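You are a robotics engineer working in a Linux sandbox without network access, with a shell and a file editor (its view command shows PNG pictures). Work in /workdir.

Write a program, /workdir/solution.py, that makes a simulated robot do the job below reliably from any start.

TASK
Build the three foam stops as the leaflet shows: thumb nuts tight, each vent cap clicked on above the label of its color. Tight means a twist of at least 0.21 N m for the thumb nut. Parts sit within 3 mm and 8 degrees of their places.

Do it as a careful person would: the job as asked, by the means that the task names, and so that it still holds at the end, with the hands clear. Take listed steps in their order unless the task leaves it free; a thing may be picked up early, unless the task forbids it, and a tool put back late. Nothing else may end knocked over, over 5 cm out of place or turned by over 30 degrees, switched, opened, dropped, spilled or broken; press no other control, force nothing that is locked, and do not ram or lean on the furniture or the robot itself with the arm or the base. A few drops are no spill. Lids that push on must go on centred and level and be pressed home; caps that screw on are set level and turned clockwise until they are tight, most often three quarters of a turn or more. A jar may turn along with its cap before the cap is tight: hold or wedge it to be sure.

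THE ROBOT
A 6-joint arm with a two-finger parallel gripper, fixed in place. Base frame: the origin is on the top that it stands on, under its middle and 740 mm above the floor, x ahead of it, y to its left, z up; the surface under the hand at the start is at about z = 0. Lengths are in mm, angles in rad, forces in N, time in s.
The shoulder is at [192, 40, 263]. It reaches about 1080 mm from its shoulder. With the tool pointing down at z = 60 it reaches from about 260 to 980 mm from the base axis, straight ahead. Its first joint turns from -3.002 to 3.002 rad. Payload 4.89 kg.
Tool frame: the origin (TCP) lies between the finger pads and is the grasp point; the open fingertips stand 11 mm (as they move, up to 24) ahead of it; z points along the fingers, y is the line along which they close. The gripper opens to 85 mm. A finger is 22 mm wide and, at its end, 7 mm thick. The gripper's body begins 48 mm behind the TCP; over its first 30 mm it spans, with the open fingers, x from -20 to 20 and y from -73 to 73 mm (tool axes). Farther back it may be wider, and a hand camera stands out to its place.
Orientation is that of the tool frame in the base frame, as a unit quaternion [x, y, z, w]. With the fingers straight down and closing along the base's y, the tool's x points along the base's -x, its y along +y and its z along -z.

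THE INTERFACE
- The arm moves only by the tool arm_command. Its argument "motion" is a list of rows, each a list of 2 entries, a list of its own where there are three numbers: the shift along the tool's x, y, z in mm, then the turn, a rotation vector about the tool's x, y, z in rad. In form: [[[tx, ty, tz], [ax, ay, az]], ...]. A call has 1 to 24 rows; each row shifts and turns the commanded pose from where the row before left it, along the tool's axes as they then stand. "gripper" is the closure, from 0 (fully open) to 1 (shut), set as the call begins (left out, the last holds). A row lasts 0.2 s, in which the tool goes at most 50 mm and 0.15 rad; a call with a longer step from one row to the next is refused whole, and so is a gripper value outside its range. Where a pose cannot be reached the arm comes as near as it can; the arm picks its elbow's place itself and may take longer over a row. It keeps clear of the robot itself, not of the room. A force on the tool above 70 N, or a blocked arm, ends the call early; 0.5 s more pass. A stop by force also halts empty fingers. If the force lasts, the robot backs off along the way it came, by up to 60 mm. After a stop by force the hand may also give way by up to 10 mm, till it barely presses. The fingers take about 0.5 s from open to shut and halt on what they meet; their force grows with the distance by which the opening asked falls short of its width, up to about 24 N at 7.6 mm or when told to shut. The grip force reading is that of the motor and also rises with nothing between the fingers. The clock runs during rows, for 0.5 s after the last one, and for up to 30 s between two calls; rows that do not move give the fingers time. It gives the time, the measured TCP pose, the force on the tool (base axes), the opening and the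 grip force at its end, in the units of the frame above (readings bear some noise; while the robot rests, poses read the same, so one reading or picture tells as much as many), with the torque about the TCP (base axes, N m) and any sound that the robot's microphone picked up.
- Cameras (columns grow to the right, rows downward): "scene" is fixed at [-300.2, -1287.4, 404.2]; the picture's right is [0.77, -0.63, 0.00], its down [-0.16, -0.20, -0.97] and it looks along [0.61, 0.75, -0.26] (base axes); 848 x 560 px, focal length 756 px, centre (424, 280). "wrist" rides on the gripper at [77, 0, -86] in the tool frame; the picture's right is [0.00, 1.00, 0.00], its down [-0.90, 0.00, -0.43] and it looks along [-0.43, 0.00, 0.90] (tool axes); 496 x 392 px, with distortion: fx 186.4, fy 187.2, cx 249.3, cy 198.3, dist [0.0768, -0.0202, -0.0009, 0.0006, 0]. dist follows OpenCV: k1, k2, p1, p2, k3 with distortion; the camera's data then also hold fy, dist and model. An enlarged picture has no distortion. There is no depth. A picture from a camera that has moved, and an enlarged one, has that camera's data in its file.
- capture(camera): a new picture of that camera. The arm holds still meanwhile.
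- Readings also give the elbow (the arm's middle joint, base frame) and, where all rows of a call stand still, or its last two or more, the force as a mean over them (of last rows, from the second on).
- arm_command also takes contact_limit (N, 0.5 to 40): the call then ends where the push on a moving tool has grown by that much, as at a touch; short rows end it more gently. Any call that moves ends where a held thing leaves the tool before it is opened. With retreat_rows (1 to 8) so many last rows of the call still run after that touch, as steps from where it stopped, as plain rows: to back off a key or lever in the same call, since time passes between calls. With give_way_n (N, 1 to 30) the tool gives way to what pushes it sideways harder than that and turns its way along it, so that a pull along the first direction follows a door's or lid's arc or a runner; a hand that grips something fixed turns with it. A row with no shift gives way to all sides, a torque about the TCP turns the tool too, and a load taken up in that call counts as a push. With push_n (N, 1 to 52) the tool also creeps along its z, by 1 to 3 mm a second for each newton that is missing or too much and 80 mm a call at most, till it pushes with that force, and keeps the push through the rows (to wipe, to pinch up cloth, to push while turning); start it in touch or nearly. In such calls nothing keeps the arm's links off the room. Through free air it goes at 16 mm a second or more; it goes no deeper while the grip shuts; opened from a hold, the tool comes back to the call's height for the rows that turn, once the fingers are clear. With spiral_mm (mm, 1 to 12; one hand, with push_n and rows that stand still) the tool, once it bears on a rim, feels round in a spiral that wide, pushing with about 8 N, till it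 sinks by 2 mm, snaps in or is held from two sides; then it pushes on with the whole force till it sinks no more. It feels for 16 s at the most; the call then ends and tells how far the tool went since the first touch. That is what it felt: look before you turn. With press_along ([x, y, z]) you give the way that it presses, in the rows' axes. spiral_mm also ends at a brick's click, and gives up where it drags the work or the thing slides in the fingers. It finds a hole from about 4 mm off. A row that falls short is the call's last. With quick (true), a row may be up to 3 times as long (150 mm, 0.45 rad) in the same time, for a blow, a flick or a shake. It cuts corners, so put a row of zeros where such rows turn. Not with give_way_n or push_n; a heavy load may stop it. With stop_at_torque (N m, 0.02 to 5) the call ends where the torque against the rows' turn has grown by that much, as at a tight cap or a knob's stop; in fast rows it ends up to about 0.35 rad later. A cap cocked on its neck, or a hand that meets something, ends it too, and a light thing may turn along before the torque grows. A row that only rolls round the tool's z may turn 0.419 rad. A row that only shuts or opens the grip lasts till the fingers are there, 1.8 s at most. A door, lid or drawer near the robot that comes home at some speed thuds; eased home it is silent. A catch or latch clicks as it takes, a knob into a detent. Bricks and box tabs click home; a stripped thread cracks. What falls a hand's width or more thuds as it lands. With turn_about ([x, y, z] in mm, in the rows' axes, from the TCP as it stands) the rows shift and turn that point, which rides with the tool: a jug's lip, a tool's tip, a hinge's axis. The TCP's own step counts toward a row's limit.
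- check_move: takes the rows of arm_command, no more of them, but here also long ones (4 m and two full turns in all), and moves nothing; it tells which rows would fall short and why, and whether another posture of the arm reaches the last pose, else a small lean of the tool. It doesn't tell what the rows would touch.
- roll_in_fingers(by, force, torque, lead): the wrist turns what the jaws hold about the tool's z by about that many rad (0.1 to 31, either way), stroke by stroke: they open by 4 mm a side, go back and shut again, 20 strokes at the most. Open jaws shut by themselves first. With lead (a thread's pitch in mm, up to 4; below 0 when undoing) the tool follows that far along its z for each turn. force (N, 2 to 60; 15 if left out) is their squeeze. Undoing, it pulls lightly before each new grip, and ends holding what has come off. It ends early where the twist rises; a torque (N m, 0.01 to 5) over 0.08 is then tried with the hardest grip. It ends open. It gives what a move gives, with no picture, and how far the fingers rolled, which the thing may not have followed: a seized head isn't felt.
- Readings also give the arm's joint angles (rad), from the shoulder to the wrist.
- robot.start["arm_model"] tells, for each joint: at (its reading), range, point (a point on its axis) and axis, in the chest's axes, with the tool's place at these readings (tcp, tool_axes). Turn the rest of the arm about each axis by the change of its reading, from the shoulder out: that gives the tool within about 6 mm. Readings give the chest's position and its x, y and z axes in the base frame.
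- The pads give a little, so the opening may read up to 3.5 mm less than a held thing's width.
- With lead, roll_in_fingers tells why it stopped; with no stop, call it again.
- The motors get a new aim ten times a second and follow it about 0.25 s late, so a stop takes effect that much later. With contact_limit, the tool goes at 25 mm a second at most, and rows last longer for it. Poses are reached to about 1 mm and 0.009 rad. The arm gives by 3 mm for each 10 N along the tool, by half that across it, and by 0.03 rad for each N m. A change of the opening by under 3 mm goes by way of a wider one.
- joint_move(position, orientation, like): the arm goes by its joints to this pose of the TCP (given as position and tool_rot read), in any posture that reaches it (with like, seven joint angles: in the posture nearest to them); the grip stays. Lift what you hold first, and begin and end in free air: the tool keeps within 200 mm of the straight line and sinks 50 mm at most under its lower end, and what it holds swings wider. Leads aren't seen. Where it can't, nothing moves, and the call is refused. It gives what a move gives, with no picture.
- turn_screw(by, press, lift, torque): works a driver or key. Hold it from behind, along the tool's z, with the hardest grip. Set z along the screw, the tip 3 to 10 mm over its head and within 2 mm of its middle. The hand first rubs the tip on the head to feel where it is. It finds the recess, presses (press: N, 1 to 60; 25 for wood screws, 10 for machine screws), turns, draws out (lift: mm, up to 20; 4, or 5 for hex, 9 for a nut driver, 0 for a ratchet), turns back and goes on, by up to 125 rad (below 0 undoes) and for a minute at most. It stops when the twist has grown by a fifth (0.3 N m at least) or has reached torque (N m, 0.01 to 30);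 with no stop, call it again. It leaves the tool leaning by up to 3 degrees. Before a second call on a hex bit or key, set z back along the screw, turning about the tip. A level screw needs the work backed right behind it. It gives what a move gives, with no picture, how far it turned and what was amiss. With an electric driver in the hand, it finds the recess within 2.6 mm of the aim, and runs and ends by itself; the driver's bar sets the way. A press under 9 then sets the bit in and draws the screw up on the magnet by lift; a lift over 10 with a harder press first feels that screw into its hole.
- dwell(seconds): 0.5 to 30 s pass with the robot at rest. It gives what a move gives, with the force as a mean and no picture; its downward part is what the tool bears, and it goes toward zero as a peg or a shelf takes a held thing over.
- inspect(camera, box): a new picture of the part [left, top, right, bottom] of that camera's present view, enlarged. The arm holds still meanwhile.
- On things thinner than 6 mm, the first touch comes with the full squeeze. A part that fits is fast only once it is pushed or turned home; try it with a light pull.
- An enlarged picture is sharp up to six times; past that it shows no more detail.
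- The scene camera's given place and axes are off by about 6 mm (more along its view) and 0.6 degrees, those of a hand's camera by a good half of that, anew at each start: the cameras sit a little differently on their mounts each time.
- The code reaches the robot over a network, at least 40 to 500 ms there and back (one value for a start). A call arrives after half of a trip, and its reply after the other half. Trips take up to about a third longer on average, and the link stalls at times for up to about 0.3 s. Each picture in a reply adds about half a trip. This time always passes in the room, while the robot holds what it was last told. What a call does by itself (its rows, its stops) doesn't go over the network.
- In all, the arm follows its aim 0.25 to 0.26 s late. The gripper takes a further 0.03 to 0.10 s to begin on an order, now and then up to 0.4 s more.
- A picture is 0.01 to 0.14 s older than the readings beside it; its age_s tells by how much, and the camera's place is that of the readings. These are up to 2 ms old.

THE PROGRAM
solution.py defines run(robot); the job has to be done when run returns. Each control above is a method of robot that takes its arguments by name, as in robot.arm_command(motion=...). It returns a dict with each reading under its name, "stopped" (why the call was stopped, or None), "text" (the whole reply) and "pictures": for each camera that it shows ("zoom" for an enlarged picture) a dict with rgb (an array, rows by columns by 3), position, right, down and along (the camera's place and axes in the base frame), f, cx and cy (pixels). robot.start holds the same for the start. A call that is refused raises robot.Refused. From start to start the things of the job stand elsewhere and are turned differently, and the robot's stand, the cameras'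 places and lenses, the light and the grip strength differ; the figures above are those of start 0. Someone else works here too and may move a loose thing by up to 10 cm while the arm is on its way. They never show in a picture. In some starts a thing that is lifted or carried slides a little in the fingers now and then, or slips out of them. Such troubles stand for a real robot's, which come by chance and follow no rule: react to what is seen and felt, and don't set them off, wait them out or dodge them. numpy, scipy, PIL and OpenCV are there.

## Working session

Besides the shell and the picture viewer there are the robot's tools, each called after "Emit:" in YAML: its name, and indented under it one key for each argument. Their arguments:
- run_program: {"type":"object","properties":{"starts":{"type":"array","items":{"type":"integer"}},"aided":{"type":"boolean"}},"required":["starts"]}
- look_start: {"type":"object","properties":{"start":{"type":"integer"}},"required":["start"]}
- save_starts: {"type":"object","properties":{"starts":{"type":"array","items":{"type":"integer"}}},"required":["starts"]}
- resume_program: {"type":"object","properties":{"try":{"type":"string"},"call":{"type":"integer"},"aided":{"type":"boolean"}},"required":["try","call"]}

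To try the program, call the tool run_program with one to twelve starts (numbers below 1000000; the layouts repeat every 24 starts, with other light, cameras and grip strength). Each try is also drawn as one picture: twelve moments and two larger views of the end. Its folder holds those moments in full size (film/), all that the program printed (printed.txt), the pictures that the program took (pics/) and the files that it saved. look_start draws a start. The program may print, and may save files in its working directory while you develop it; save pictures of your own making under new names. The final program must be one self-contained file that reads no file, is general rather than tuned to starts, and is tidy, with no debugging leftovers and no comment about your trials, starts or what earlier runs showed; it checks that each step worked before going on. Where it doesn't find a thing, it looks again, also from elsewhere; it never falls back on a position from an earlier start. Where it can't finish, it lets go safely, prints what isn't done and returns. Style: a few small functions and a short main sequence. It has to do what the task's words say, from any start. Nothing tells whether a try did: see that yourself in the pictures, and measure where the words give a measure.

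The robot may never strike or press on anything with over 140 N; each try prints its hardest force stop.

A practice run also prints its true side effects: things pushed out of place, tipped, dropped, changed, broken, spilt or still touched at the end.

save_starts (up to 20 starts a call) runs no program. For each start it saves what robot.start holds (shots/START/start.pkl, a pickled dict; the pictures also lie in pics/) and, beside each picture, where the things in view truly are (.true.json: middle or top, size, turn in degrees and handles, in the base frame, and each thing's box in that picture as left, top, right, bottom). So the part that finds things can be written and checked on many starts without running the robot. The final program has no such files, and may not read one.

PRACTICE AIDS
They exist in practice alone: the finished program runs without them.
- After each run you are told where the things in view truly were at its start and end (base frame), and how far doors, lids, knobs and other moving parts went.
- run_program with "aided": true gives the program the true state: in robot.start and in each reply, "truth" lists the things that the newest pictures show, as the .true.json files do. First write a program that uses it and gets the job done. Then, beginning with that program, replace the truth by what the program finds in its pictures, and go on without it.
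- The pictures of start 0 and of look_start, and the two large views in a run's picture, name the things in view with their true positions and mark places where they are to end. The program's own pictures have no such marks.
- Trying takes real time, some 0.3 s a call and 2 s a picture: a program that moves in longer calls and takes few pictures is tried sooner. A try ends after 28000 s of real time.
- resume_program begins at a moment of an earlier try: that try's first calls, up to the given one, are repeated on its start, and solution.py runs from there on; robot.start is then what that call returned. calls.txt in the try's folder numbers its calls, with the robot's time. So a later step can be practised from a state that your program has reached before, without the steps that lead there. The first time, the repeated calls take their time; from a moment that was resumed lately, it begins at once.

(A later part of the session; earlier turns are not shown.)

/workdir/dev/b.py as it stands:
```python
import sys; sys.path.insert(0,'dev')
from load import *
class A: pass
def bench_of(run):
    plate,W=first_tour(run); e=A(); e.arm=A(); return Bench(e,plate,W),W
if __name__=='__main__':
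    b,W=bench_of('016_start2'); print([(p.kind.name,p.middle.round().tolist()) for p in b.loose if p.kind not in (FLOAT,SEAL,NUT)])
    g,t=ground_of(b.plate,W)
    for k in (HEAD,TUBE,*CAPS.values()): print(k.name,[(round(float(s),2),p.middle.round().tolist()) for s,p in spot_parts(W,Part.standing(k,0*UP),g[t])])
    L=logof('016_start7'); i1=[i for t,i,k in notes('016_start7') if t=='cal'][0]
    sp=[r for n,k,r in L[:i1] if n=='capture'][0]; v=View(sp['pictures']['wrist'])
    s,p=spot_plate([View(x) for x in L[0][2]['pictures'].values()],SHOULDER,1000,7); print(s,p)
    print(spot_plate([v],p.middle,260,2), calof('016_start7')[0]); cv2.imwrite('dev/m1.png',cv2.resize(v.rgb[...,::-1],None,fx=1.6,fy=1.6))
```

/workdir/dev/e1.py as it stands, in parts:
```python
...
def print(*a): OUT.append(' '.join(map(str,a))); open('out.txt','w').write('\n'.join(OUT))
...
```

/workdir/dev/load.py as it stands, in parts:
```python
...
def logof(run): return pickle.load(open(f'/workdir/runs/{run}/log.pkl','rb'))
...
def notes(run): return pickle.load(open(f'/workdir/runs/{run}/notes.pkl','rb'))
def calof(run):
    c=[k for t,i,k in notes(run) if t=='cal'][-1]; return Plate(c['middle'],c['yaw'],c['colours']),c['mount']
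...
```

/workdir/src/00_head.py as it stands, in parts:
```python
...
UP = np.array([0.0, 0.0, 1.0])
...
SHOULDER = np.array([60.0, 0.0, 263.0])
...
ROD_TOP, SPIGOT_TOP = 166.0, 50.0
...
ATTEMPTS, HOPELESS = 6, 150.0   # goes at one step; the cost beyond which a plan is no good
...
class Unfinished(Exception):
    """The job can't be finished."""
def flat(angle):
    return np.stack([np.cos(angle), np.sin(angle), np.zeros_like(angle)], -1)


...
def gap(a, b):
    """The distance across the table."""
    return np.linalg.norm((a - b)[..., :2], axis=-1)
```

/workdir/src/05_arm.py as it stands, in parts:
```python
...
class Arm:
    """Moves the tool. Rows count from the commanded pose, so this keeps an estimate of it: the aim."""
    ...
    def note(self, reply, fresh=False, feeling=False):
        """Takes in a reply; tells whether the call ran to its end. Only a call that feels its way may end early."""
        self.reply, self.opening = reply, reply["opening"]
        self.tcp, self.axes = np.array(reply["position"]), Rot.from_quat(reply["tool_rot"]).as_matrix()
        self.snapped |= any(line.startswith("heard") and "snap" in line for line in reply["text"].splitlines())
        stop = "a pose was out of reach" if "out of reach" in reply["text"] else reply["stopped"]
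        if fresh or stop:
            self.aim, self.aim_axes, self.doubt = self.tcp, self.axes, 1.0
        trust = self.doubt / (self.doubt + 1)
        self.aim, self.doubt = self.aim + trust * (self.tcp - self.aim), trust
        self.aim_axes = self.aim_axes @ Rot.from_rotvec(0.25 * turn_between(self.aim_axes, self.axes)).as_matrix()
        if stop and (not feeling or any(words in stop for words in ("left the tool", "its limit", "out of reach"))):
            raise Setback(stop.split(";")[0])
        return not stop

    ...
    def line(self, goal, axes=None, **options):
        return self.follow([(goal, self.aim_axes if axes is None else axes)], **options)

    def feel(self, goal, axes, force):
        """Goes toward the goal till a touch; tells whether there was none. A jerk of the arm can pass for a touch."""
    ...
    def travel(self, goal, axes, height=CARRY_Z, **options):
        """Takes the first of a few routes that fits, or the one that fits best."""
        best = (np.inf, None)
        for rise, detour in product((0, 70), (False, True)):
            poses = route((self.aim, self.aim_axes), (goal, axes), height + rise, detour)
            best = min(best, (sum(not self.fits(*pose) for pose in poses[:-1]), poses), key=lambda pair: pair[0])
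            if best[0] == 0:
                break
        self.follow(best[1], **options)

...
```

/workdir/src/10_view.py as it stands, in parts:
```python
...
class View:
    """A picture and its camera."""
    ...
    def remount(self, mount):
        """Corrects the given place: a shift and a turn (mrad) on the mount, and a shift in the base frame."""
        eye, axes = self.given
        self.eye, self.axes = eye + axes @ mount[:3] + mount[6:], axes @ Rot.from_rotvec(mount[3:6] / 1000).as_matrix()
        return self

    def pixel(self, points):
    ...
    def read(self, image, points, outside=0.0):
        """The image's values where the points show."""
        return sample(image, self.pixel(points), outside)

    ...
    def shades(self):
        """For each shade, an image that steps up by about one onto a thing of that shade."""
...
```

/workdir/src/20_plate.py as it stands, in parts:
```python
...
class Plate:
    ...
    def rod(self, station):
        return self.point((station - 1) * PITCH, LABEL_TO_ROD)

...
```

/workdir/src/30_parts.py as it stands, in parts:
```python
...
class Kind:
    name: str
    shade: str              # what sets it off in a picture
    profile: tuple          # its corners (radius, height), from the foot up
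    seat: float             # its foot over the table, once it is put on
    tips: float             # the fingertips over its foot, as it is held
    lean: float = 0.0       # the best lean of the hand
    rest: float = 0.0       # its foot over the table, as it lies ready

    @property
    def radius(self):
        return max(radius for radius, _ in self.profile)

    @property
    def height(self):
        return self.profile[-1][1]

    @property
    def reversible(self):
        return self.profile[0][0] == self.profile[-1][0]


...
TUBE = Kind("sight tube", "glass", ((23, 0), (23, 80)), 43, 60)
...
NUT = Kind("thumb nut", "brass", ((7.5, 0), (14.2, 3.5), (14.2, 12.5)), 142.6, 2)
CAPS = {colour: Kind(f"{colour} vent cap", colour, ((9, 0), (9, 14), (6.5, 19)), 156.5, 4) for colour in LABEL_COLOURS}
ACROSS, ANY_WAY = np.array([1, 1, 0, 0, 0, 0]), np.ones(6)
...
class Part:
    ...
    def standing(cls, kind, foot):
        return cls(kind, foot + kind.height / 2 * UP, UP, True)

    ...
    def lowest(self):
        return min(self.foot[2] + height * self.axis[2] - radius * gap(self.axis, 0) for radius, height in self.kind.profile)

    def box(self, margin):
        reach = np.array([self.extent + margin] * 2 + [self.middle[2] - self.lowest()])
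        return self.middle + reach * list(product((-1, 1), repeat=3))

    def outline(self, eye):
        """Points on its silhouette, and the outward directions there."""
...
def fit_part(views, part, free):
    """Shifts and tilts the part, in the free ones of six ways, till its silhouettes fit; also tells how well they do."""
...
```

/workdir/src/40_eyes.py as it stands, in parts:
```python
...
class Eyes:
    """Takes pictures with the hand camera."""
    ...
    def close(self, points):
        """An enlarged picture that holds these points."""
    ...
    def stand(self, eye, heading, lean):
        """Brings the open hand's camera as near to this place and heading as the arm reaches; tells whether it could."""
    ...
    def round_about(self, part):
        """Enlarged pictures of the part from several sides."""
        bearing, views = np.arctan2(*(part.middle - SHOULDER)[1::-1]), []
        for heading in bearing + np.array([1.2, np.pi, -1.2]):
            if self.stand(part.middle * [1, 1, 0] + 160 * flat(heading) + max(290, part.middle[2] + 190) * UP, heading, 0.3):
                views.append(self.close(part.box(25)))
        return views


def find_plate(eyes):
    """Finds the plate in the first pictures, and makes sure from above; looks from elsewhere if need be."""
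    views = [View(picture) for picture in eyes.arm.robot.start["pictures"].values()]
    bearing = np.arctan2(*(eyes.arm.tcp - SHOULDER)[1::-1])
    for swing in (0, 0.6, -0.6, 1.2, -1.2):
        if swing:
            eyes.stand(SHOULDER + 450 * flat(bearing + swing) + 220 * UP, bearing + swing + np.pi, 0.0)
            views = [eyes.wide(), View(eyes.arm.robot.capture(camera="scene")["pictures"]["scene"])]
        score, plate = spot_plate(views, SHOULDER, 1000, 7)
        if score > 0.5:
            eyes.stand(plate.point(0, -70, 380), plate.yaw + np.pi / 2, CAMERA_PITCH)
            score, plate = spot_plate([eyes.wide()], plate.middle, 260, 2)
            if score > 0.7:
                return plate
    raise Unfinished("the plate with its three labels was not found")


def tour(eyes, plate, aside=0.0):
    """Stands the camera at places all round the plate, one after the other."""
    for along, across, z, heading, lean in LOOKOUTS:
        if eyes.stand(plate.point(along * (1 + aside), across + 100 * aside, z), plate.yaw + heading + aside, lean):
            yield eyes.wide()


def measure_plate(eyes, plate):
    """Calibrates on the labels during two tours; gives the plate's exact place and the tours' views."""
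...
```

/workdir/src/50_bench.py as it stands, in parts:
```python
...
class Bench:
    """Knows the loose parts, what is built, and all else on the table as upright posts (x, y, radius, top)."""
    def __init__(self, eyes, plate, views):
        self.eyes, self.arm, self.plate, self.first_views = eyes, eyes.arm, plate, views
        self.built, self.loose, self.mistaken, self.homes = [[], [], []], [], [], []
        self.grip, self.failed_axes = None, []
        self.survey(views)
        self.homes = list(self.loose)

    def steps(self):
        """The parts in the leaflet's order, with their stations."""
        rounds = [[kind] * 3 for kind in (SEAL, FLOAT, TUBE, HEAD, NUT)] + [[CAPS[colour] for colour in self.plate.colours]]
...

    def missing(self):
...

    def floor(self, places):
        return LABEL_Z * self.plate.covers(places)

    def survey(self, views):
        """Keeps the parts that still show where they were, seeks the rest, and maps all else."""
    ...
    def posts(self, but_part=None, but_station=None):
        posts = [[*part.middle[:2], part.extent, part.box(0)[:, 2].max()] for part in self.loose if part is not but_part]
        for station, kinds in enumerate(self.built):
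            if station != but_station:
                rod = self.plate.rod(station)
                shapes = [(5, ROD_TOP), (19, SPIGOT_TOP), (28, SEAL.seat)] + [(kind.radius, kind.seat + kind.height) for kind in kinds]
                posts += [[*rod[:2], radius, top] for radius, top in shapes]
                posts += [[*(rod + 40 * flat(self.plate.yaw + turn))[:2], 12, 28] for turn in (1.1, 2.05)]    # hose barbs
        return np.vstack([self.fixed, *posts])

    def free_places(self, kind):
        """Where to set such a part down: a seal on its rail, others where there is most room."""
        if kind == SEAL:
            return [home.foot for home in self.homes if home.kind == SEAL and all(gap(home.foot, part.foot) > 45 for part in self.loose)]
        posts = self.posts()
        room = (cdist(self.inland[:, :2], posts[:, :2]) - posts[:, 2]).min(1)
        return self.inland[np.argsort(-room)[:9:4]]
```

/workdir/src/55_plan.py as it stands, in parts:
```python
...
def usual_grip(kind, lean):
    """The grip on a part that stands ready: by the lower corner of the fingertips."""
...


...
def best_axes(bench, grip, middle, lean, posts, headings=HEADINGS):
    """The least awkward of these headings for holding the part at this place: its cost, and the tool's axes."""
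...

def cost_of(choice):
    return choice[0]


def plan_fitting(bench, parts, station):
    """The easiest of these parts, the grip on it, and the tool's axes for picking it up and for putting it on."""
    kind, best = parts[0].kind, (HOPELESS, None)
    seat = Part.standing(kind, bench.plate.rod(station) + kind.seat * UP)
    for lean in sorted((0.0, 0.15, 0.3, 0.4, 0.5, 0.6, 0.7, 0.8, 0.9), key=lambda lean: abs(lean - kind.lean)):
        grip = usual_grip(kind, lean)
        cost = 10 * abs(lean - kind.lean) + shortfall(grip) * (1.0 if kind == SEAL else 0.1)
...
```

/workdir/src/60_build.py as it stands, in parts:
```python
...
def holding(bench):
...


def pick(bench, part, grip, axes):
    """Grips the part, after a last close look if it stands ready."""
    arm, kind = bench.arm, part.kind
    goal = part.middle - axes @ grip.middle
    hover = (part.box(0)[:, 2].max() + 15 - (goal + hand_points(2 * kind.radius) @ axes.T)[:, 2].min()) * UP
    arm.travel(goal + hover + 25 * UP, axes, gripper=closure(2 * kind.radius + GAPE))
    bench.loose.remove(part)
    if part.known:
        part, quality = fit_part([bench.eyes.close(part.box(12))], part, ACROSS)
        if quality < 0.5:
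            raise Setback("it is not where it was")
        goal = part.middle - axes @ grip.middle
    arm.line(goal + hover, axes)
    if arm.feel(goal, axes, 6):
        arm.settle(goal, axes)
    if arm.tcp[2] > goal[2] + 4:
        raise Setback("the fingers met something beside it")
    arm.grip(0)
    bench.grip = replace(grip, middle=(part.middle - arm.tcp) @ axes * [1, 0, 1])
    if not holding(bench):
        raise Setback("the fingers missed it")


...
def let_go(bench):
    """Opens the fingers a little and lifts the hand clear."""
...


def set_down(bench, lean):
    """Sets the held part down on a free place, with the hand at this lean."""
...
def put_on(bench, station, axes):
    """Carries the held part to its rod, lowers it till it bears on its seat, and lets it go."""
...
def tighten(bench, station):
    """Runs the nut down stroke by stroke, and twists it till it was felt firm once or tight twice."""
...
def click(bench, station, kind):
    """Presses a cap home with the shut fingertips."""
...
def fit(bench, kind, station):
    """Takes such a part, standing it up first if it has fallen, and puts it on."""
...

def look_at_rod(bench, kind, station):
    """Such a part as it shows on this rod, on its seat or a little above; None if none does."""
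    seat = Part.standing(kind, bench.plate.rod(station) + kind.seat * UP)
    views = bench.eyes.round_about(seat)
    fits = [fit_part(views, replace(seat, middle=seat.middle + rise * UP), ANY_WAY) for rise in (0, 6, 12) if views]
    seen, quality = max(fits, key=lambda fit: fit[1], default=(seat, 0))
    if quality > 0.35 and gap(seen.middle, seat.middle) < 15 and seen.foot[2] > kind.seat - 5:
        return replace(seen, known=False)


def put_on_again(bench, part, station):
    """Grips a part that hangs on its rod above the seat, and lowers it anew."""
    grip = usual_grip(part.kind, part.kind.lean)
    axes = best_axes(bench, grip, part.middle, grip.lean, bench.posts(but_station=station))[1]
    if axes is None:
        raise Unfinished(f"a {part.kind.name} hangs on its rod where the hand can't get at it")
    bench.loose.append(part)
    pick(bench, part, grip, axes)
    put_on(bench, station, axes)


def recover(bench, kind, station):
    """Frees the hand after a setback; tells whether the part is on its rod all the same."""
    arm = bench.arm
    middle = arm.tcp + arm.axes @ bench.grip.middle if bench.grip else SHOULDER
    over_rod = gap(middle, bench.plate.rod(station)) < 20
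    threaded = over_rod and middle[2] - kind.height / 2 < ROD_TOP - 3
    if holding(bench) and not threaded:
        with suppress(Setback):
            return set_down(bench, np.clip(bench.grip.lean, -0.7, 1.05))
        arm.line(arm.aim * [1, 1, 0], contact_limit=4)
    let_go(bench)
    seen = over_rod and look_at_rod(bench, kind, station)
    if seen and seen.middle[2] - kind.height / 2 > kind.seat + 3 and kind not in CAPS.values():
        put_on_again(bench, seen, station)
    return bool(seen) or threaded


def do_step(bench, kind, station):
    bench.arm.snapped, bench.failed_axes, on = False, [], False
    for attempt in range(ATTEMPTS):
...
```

View /workdir/dev/m1.png

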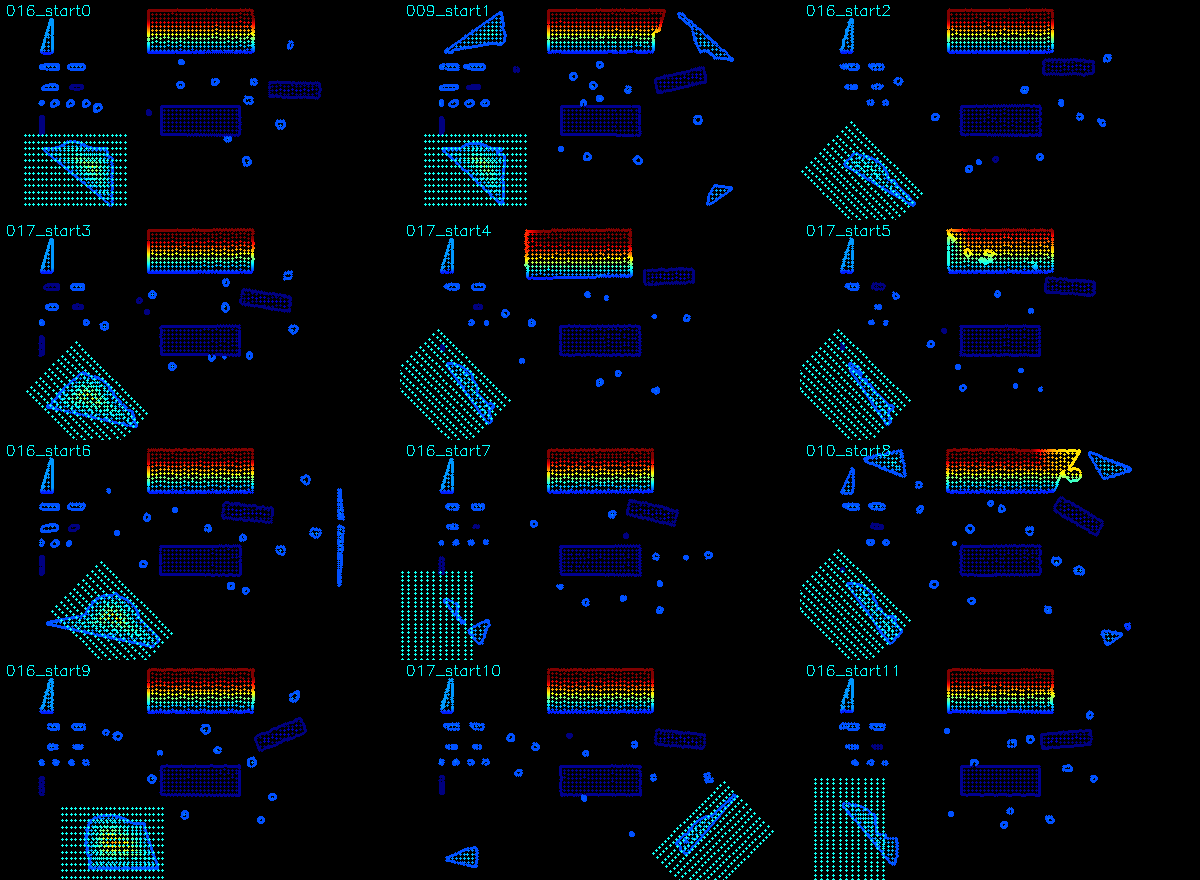

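```bash
cd /workdir && python - <<'E'
p='src/50_bench.py'; s=open(p).read()
s=s.replace('''        """Where to set such a part down: a seal on its rail, others where there is most room."""''','''        """Where to set such a part down: a seal on its rail, others near the plate where there is room."""''')
s=s.replace('''        return self.inland[np.argsort(-room)[:9:4]]''','''        return self.inland[np.argsort(gap(self.inland, self.plate.middle) / 6 - np.minimum(room, 120))[:12:4]]''')
open(p,'w').write(s)
p='src/05_arm.py'; s=open(p).read()
s=s.replace('''("left the tool", "its limit", "out of reach")''','''("left the tool", "its limit", "out of reach", "blocked")''')
s=s.replace('product((0, 70), (False, True))','product((0, 60, 110), (False, True))')
open(p,'w').write(s)
E
cat dev/t_plan.py; cat > /tmp/q.py <<'E'
import sys; sys.path.insert(0,'dev')
from b import *
tiles=[]
for run in ['017_start4','017_start5','017_start3','017_start10','017_start0','017_start2']:
    L=logof(run); plate,mount=calof(run)
    for t,i,k in notes(run):
        if t=='rod' and k['kind']=='sight tube':
            idx=[j for j in range(i-14,i+1) if L[j][0]=='inspect'][-3:]
            print(run,i,k,idx)
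            seat=Part.standing(TUBE,plate.rod(k['station'])+TUBE.seat*UP)
            row=[]
            for j in idx:
                v=View(L[j][2]['pictures']['zoom']).remount(mount)
                im=cv2.resize(v.rgb[...,::-1],(250,198)); g=cv2.resize(np.uint8(np.clip(v.shades['glass']*100+60,0,255)),(250,198))
                g=np.dstack([g]*3)
                for p in v.pixel(seat.outline(v.eye)[0]): cv2.circle(g,tuple((p*250/v.size[0]).astype(int)),1,(0,0,255),-1)
                row+=[im,g]
            tiles.append(np.hstack(row))
cv2.imwrite('dev/m1.png',np.vstack(tiles[:6]))
E
python /tmp/q.py
```

```text
exec(open('/workdir/dev/load.py').read()); exec(open('/workdir/dev/fallen.py').read())
class E:
    class arm: pass
F=fallen_sets()
deg=lambda a:np.degrees(heading_and_lean(a)).round()
for s in (3,4,5,8):
    run=f'010_start{s}'; plate,W=first_tour(run); b=Bench(E,plate,W); base=list(b.loose)
    for f in F:
        if f['start']!=s or not f['true']: continue
        k=KN[f['name']]; c=np.array(f['true']['centre'])
        if f['true']['tilt']==0 and k!=SEAL: continue
        p,q=find_posture(f['views'][1:],Part(k,c*[1,1,0]+k.height/2*UP,UP),b.floor(c))
        b.loose=[x for x in base if gap(x.middle,c)>x.extent+p.extent and not (k==SEAL and x is [h for h in base if h.kind==SEAL][0])]+[p]
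        t0=time.time(); r=plan_righting(b,p)
        if r is None: print(s,k.name,f['true']['tilt'],'NONE',c); continue
        g,a,down=r; pc=best_axes(g,p.middle,heading_and_lean(a)[1],b.posts(but_part=p),[heading_and_lean(a)[0]])[0]; rc,ra,rm=plan_resting(b,g,down)
        print(s,k.name,f['true']['tilt'],'pick',deg(a),'cost %.0f'%pc,'grip',g.middle[::2],'%.0f'%np.degrees(g.lean),'down',deg(ra),'cost %.0f'%rc,'%.0fs'%(time.time()-t0))
017_start4 241 {'kind': 'sight tube', 'station': 0} [235, 238, 241]
017_start4 250 {'kind': 'sight tube', 'station': 1} [244, 247, 250]
017_start4 271 {'kind': 'sight tube', 'station': 1} [265, 268, 271]
017_start4 347 {'kind': 'sight tube', 'station': 1} [341, 344, 347]
017_start5 247 {'kind': 'sight tube', 'station': 0} [241, 244, 247]
017_start5 256 {'kind': 'sight tube', 'station': 1} [250, 253, 256]
017_start5 300 {'kind': 'sight tube', 'station': 2} [294, 297, 300]
```

View /workdir/dev/m1.png

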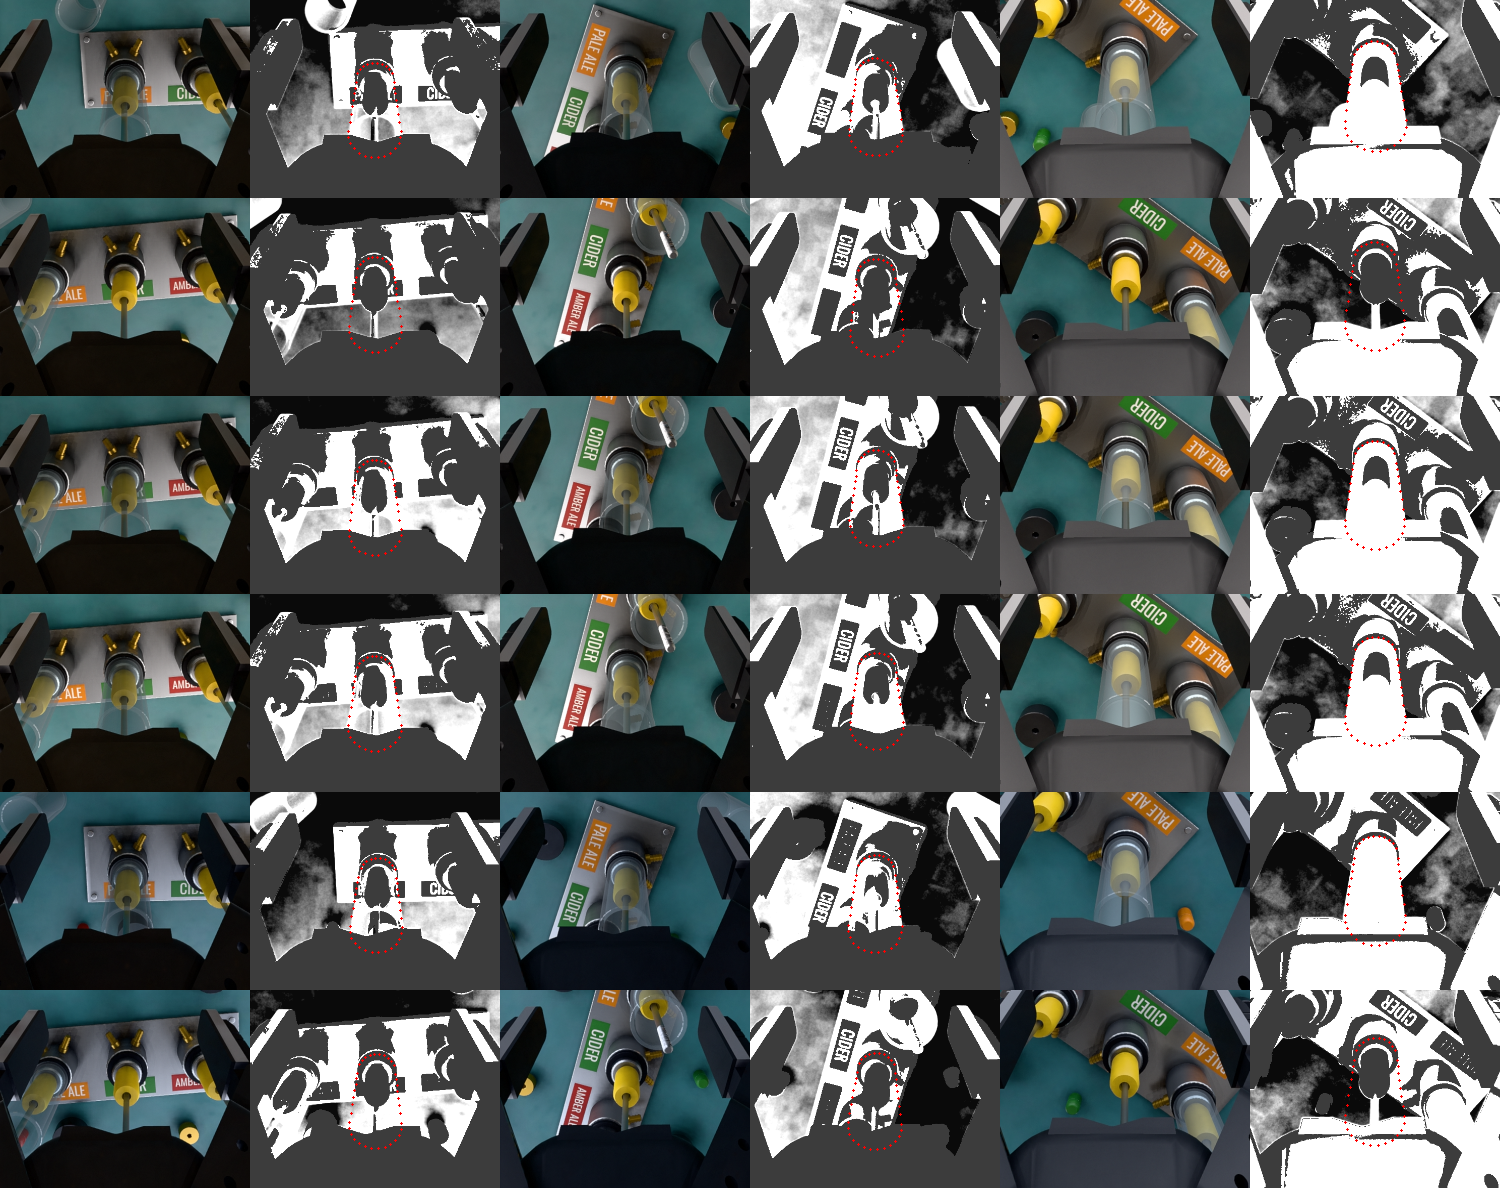

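```bash
cd /workdir && cp -r src /tmp/src_bak1 && python - <<'E'
p='src/40_eyes.py'; s=open(p).read()
old=s[s.index("        bearing, views = np.arctan2(*(part.middle"):s.index("def find_plate")]
new='''        bearing, views = np.arctan2(*(part.middle - SHOULDER)[1::-1]), []
        over = np.r_[part.middle[:2], max(305, part.top + 220)]
        for heading in bearing + np.array([1.2, np.pi, -1.2]):
            if self.stand(over + 160 * flat(heading), heading, 0.2):
                views.append(self.close(part.box(25)))
        return views


'''
s=s.replace(old,new); open(p,'w').write(s)

p='src/30_parts.py'; s=open(p).read()
s=s.replace('''    @property
    def extent(self):''','''    @property
    def top(self):
        return 2 * self.middle[2] - self.lowest()

    @property
    def extent(self):''')
open(p,'w').write(s)
p='src/50_bench.py'; s=open(p).read()
s=s.replace("part.box(0)[:, 2].max()","part.top")
s=s.replace("self.grip, self.failed_axes = None, []","self.grip, self.on_rod, self.failed_axes = None, False, []")
open(p,'w').write(s)

p='src/60_build.py'; s=open(p).read()
s=s.replace("part.box(0)[:, 2].max()","part.top")
s=s[:s.index("def look_at_rod")]+'''def look_at_rod(bench, kind, station):
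    """Such a part as it shows on this rod, on its seat or a little above; None if none does."""
    seat = Part.standing(kind, bench.plate.rod(station) + kind.seat * UP)
    views = bench.eyes.round_about(seat)
    fits = [fit_part(views, replace(seat, middle=seat.middle + rise * UP), ANY_WAY) for rise in (0, 6, 12) if views]
    seen, quality = max(fits, key=quality_of, default=(seat, 0))
    if quality > 0.35 and gap(seen.middle, seat.middle) < 15 and seen.foot[2] > kind.seat - 8:
        return replace(seen, known=False)


def put_on_again(bench, part, station):
    """Grips a part that hangs on its rod above the seat, and lowers it anew."""
    grip = usual_grip(part.kind, part.kind.lean)
    axes = best_axes(bench, grip, part.middle, grip.lean, bench.posts(but_station=station))[1]
    if axes is None:
        raise Unfinished(f"a {part.kind.name} hangs on its rod where the hand can't get at it")
    pick(bench, part, grip, axes)
    put_on(bench, station, axes)


def recover(bench, kind, station):
    """Frees the hand after a setback, and finds out whether the part is on its rod all the same."""
    arm, grip = bench.arm, bench.grip
    middle = arm.tcp + arm.axes @ grip.middle if grip else arm.tcp
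    at_rod, foot = gap(middle, bench.plate.rod(station)) < 30, middle[2] - kind.height / 2
    threaded = bool(grip) and at_rod and foot < ROD_TOP - 3
    if holding(bench) and not (threaded and foot < kind.seat + 20):
        bench.on_rod = False
        return set_down(bench, np.clip(grip.lean, -0.7, 1.05))
    let_go(bench)
    if at_rod:
        seen = look_at_rod(bench, kind, station)
        bench.on_rod = threaded or bool(seen)
        if seen and seen.foot[2] > kind.seat + 3 and kind not in CAPS.values() and len(bench.failed_axes) < 3:
            put_on_again(bench, seen, station)


def attempt_step(bench, kind, station, attempt):
    if attempt:
        recover(bench, kind, station)
    if attempt and not bench.on_rod:
        bench.survey(list(tour(bench.eyes, bench.plate, 0.1 * ((attempt - 1) % 3))))
    if not bench.on_rod:
        fit(bench, kind, station)
        bench.on_rod = True
    if kind == NUT:
        tighten(bench, station)
    if kind in CAPS.values() and not bench.arm.snapped:
        click(bench, station, kind)


def do_step(bench, kind, station):
    bench.arm.snapped, bench.on_rod, bench.failed_axes = False, False, []
    for attempt in range(ATTEMPTS):
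        try:
            attempt_step(bench, kind, station, attempt)
            return bench.built[station].append(kind)
        except Setback as setback:
            print(f"{kind.name}, foam stop {station + 1}: {setback}")
            bench.failed_axes.append(bench.arm.axes)
    raise Unfinished(f"a {kind.name} could not be put on")


def withdraw(bench):
    """Lowers whatever is held till it rests, lets it go, and lifts the hand clear."""
    arm = bench.arm
    if holding(bench):
        with suppress(Setback):
            arm.feel(arm.aim * [1, 1, 0], arm.aim_axes, 4)
    with suppress(Setback):
        let_go(bench)
        arm.line(np.r_[arm.aim[:2], max(arm.aim[2], 300)])


def run(robot):
    eyes, bench = Eyes(Arm(robot)), None
    try:
        bench = Bench(eyes, *measure_plate(eyes, find_plate(eyes)))
        for kind, station in bench.steps():
            do_step(bench, kind, station)
        print("The three foam stops are built.")
    except (Unfinished, robot.Refused) as reason:
        left = [f"{kind.name} on foam stop {station + 1}" for kind, station in bench.missing()] if bench else ["all"]
        print(f"Stopped: {reason}. Not done: {', '.join(left)}.")
    if bench:
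        withdraw(bench)
'''
s=s.replace('''    bench.loose.remove(part)
    if part.known:''','''    bench.forget(part)
    if part.known:''')
s=s.replace('''    bench.loose.remove(part)
    seen, quality''','''    bench.forget(part)
    seen, quality''')
open(p,'w').write(s)
p='src/50_bench.py'; s=open(p).read()
s=s.replace('''    def floor(self, places):''','''    def forget(self, part):
        self.loose = [other for other in self.loose if other is not part]

    def floor(self, places):''')
open(p,'w').write(s)
p='src/00_head.py'; s=open(p).read()
s=s.rstrip()+'''


def cost_of(choice):
    return choice[0]


def quality_of(fit):
    return fit[1]
'''
open(p,'w').write(s)
p='src/55_plan.py'; s=open(p).read()
s=s.replace('''def cost_of(choice):
    return choice[0]


''','')
open(p,'w').write(s)
E
dev/build.sh; awk 'length>120{print FILENAME":"FNR": "length}' src/*.py; cat /tmp/line.py
```

```text
1171 solution.py
src/05_arm.py:61: 126
src/05_arm.py:113: 127
src/05_arm.py:154: 125
src/05_arm.py:181: 123
src/20_plate.py:43: 124
src/20_plate.py:76: 125
src/30_parts.py:62: 125
src/30_parts.py:81: 121
src/30_parts.py:92: 132
src/30_parts.py:107: 122
src/30_parts.py:128: 121
src/30_parts.py:140: 121
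src/40_eyes.py:34: 121
src/50_bench.py:26: 124
src/50_bench.py:43: 122
src/50_bench.py:50: 130
src/50_bench.py:60: 121
src/50_bench.py:69: 125
src/50_bench.py:77: 128
src/50_bench.py:82: 132
src/50_bench.py:90: 135
src/50_bench.py:92: 122
src/50_bench.py:98: 137
src/55_plan.py:33: 126
src/55_plan.py:51: 139
src/55_plan.py:54: 135
src/55_plan.py:55: 124
src/55_plan.py:79: 153
src/60_build.py:35: 142
STRIP=5
K=('seal','float','tube','head','nut','cap')
DROPS={886:{**{(k,0):'look' for k in K},**{(k,1):'rod' for k in K}},
 866:{**{(k,0):'look' for k in K},**{(k,2):d for k,d in zip(K,(6,8,7,6,5,5))}},
 749:{('tube',0):(0.1,0.9),('tube',2):(0.2,0.8),('float',0):(0.1,0.9),('float',2):(0.5,0.0),('cap',1):(0.1,0.9)},
 438:{('tube',0):(0.1,0.9),('seal',1):(0.6,0.0),('head',0):(0.1,1.0),('nut',2):(0.1,1.0),('cap',0):(0.5,0.5)},
 321:{('tube',1):(0.1,0.9),('float',1):(0.1,0.9),('seal',0):(0.0,0.0),('head',2):(0.8,0.6),('nut',0):(0.8,0.0)},
 857:{}}
```

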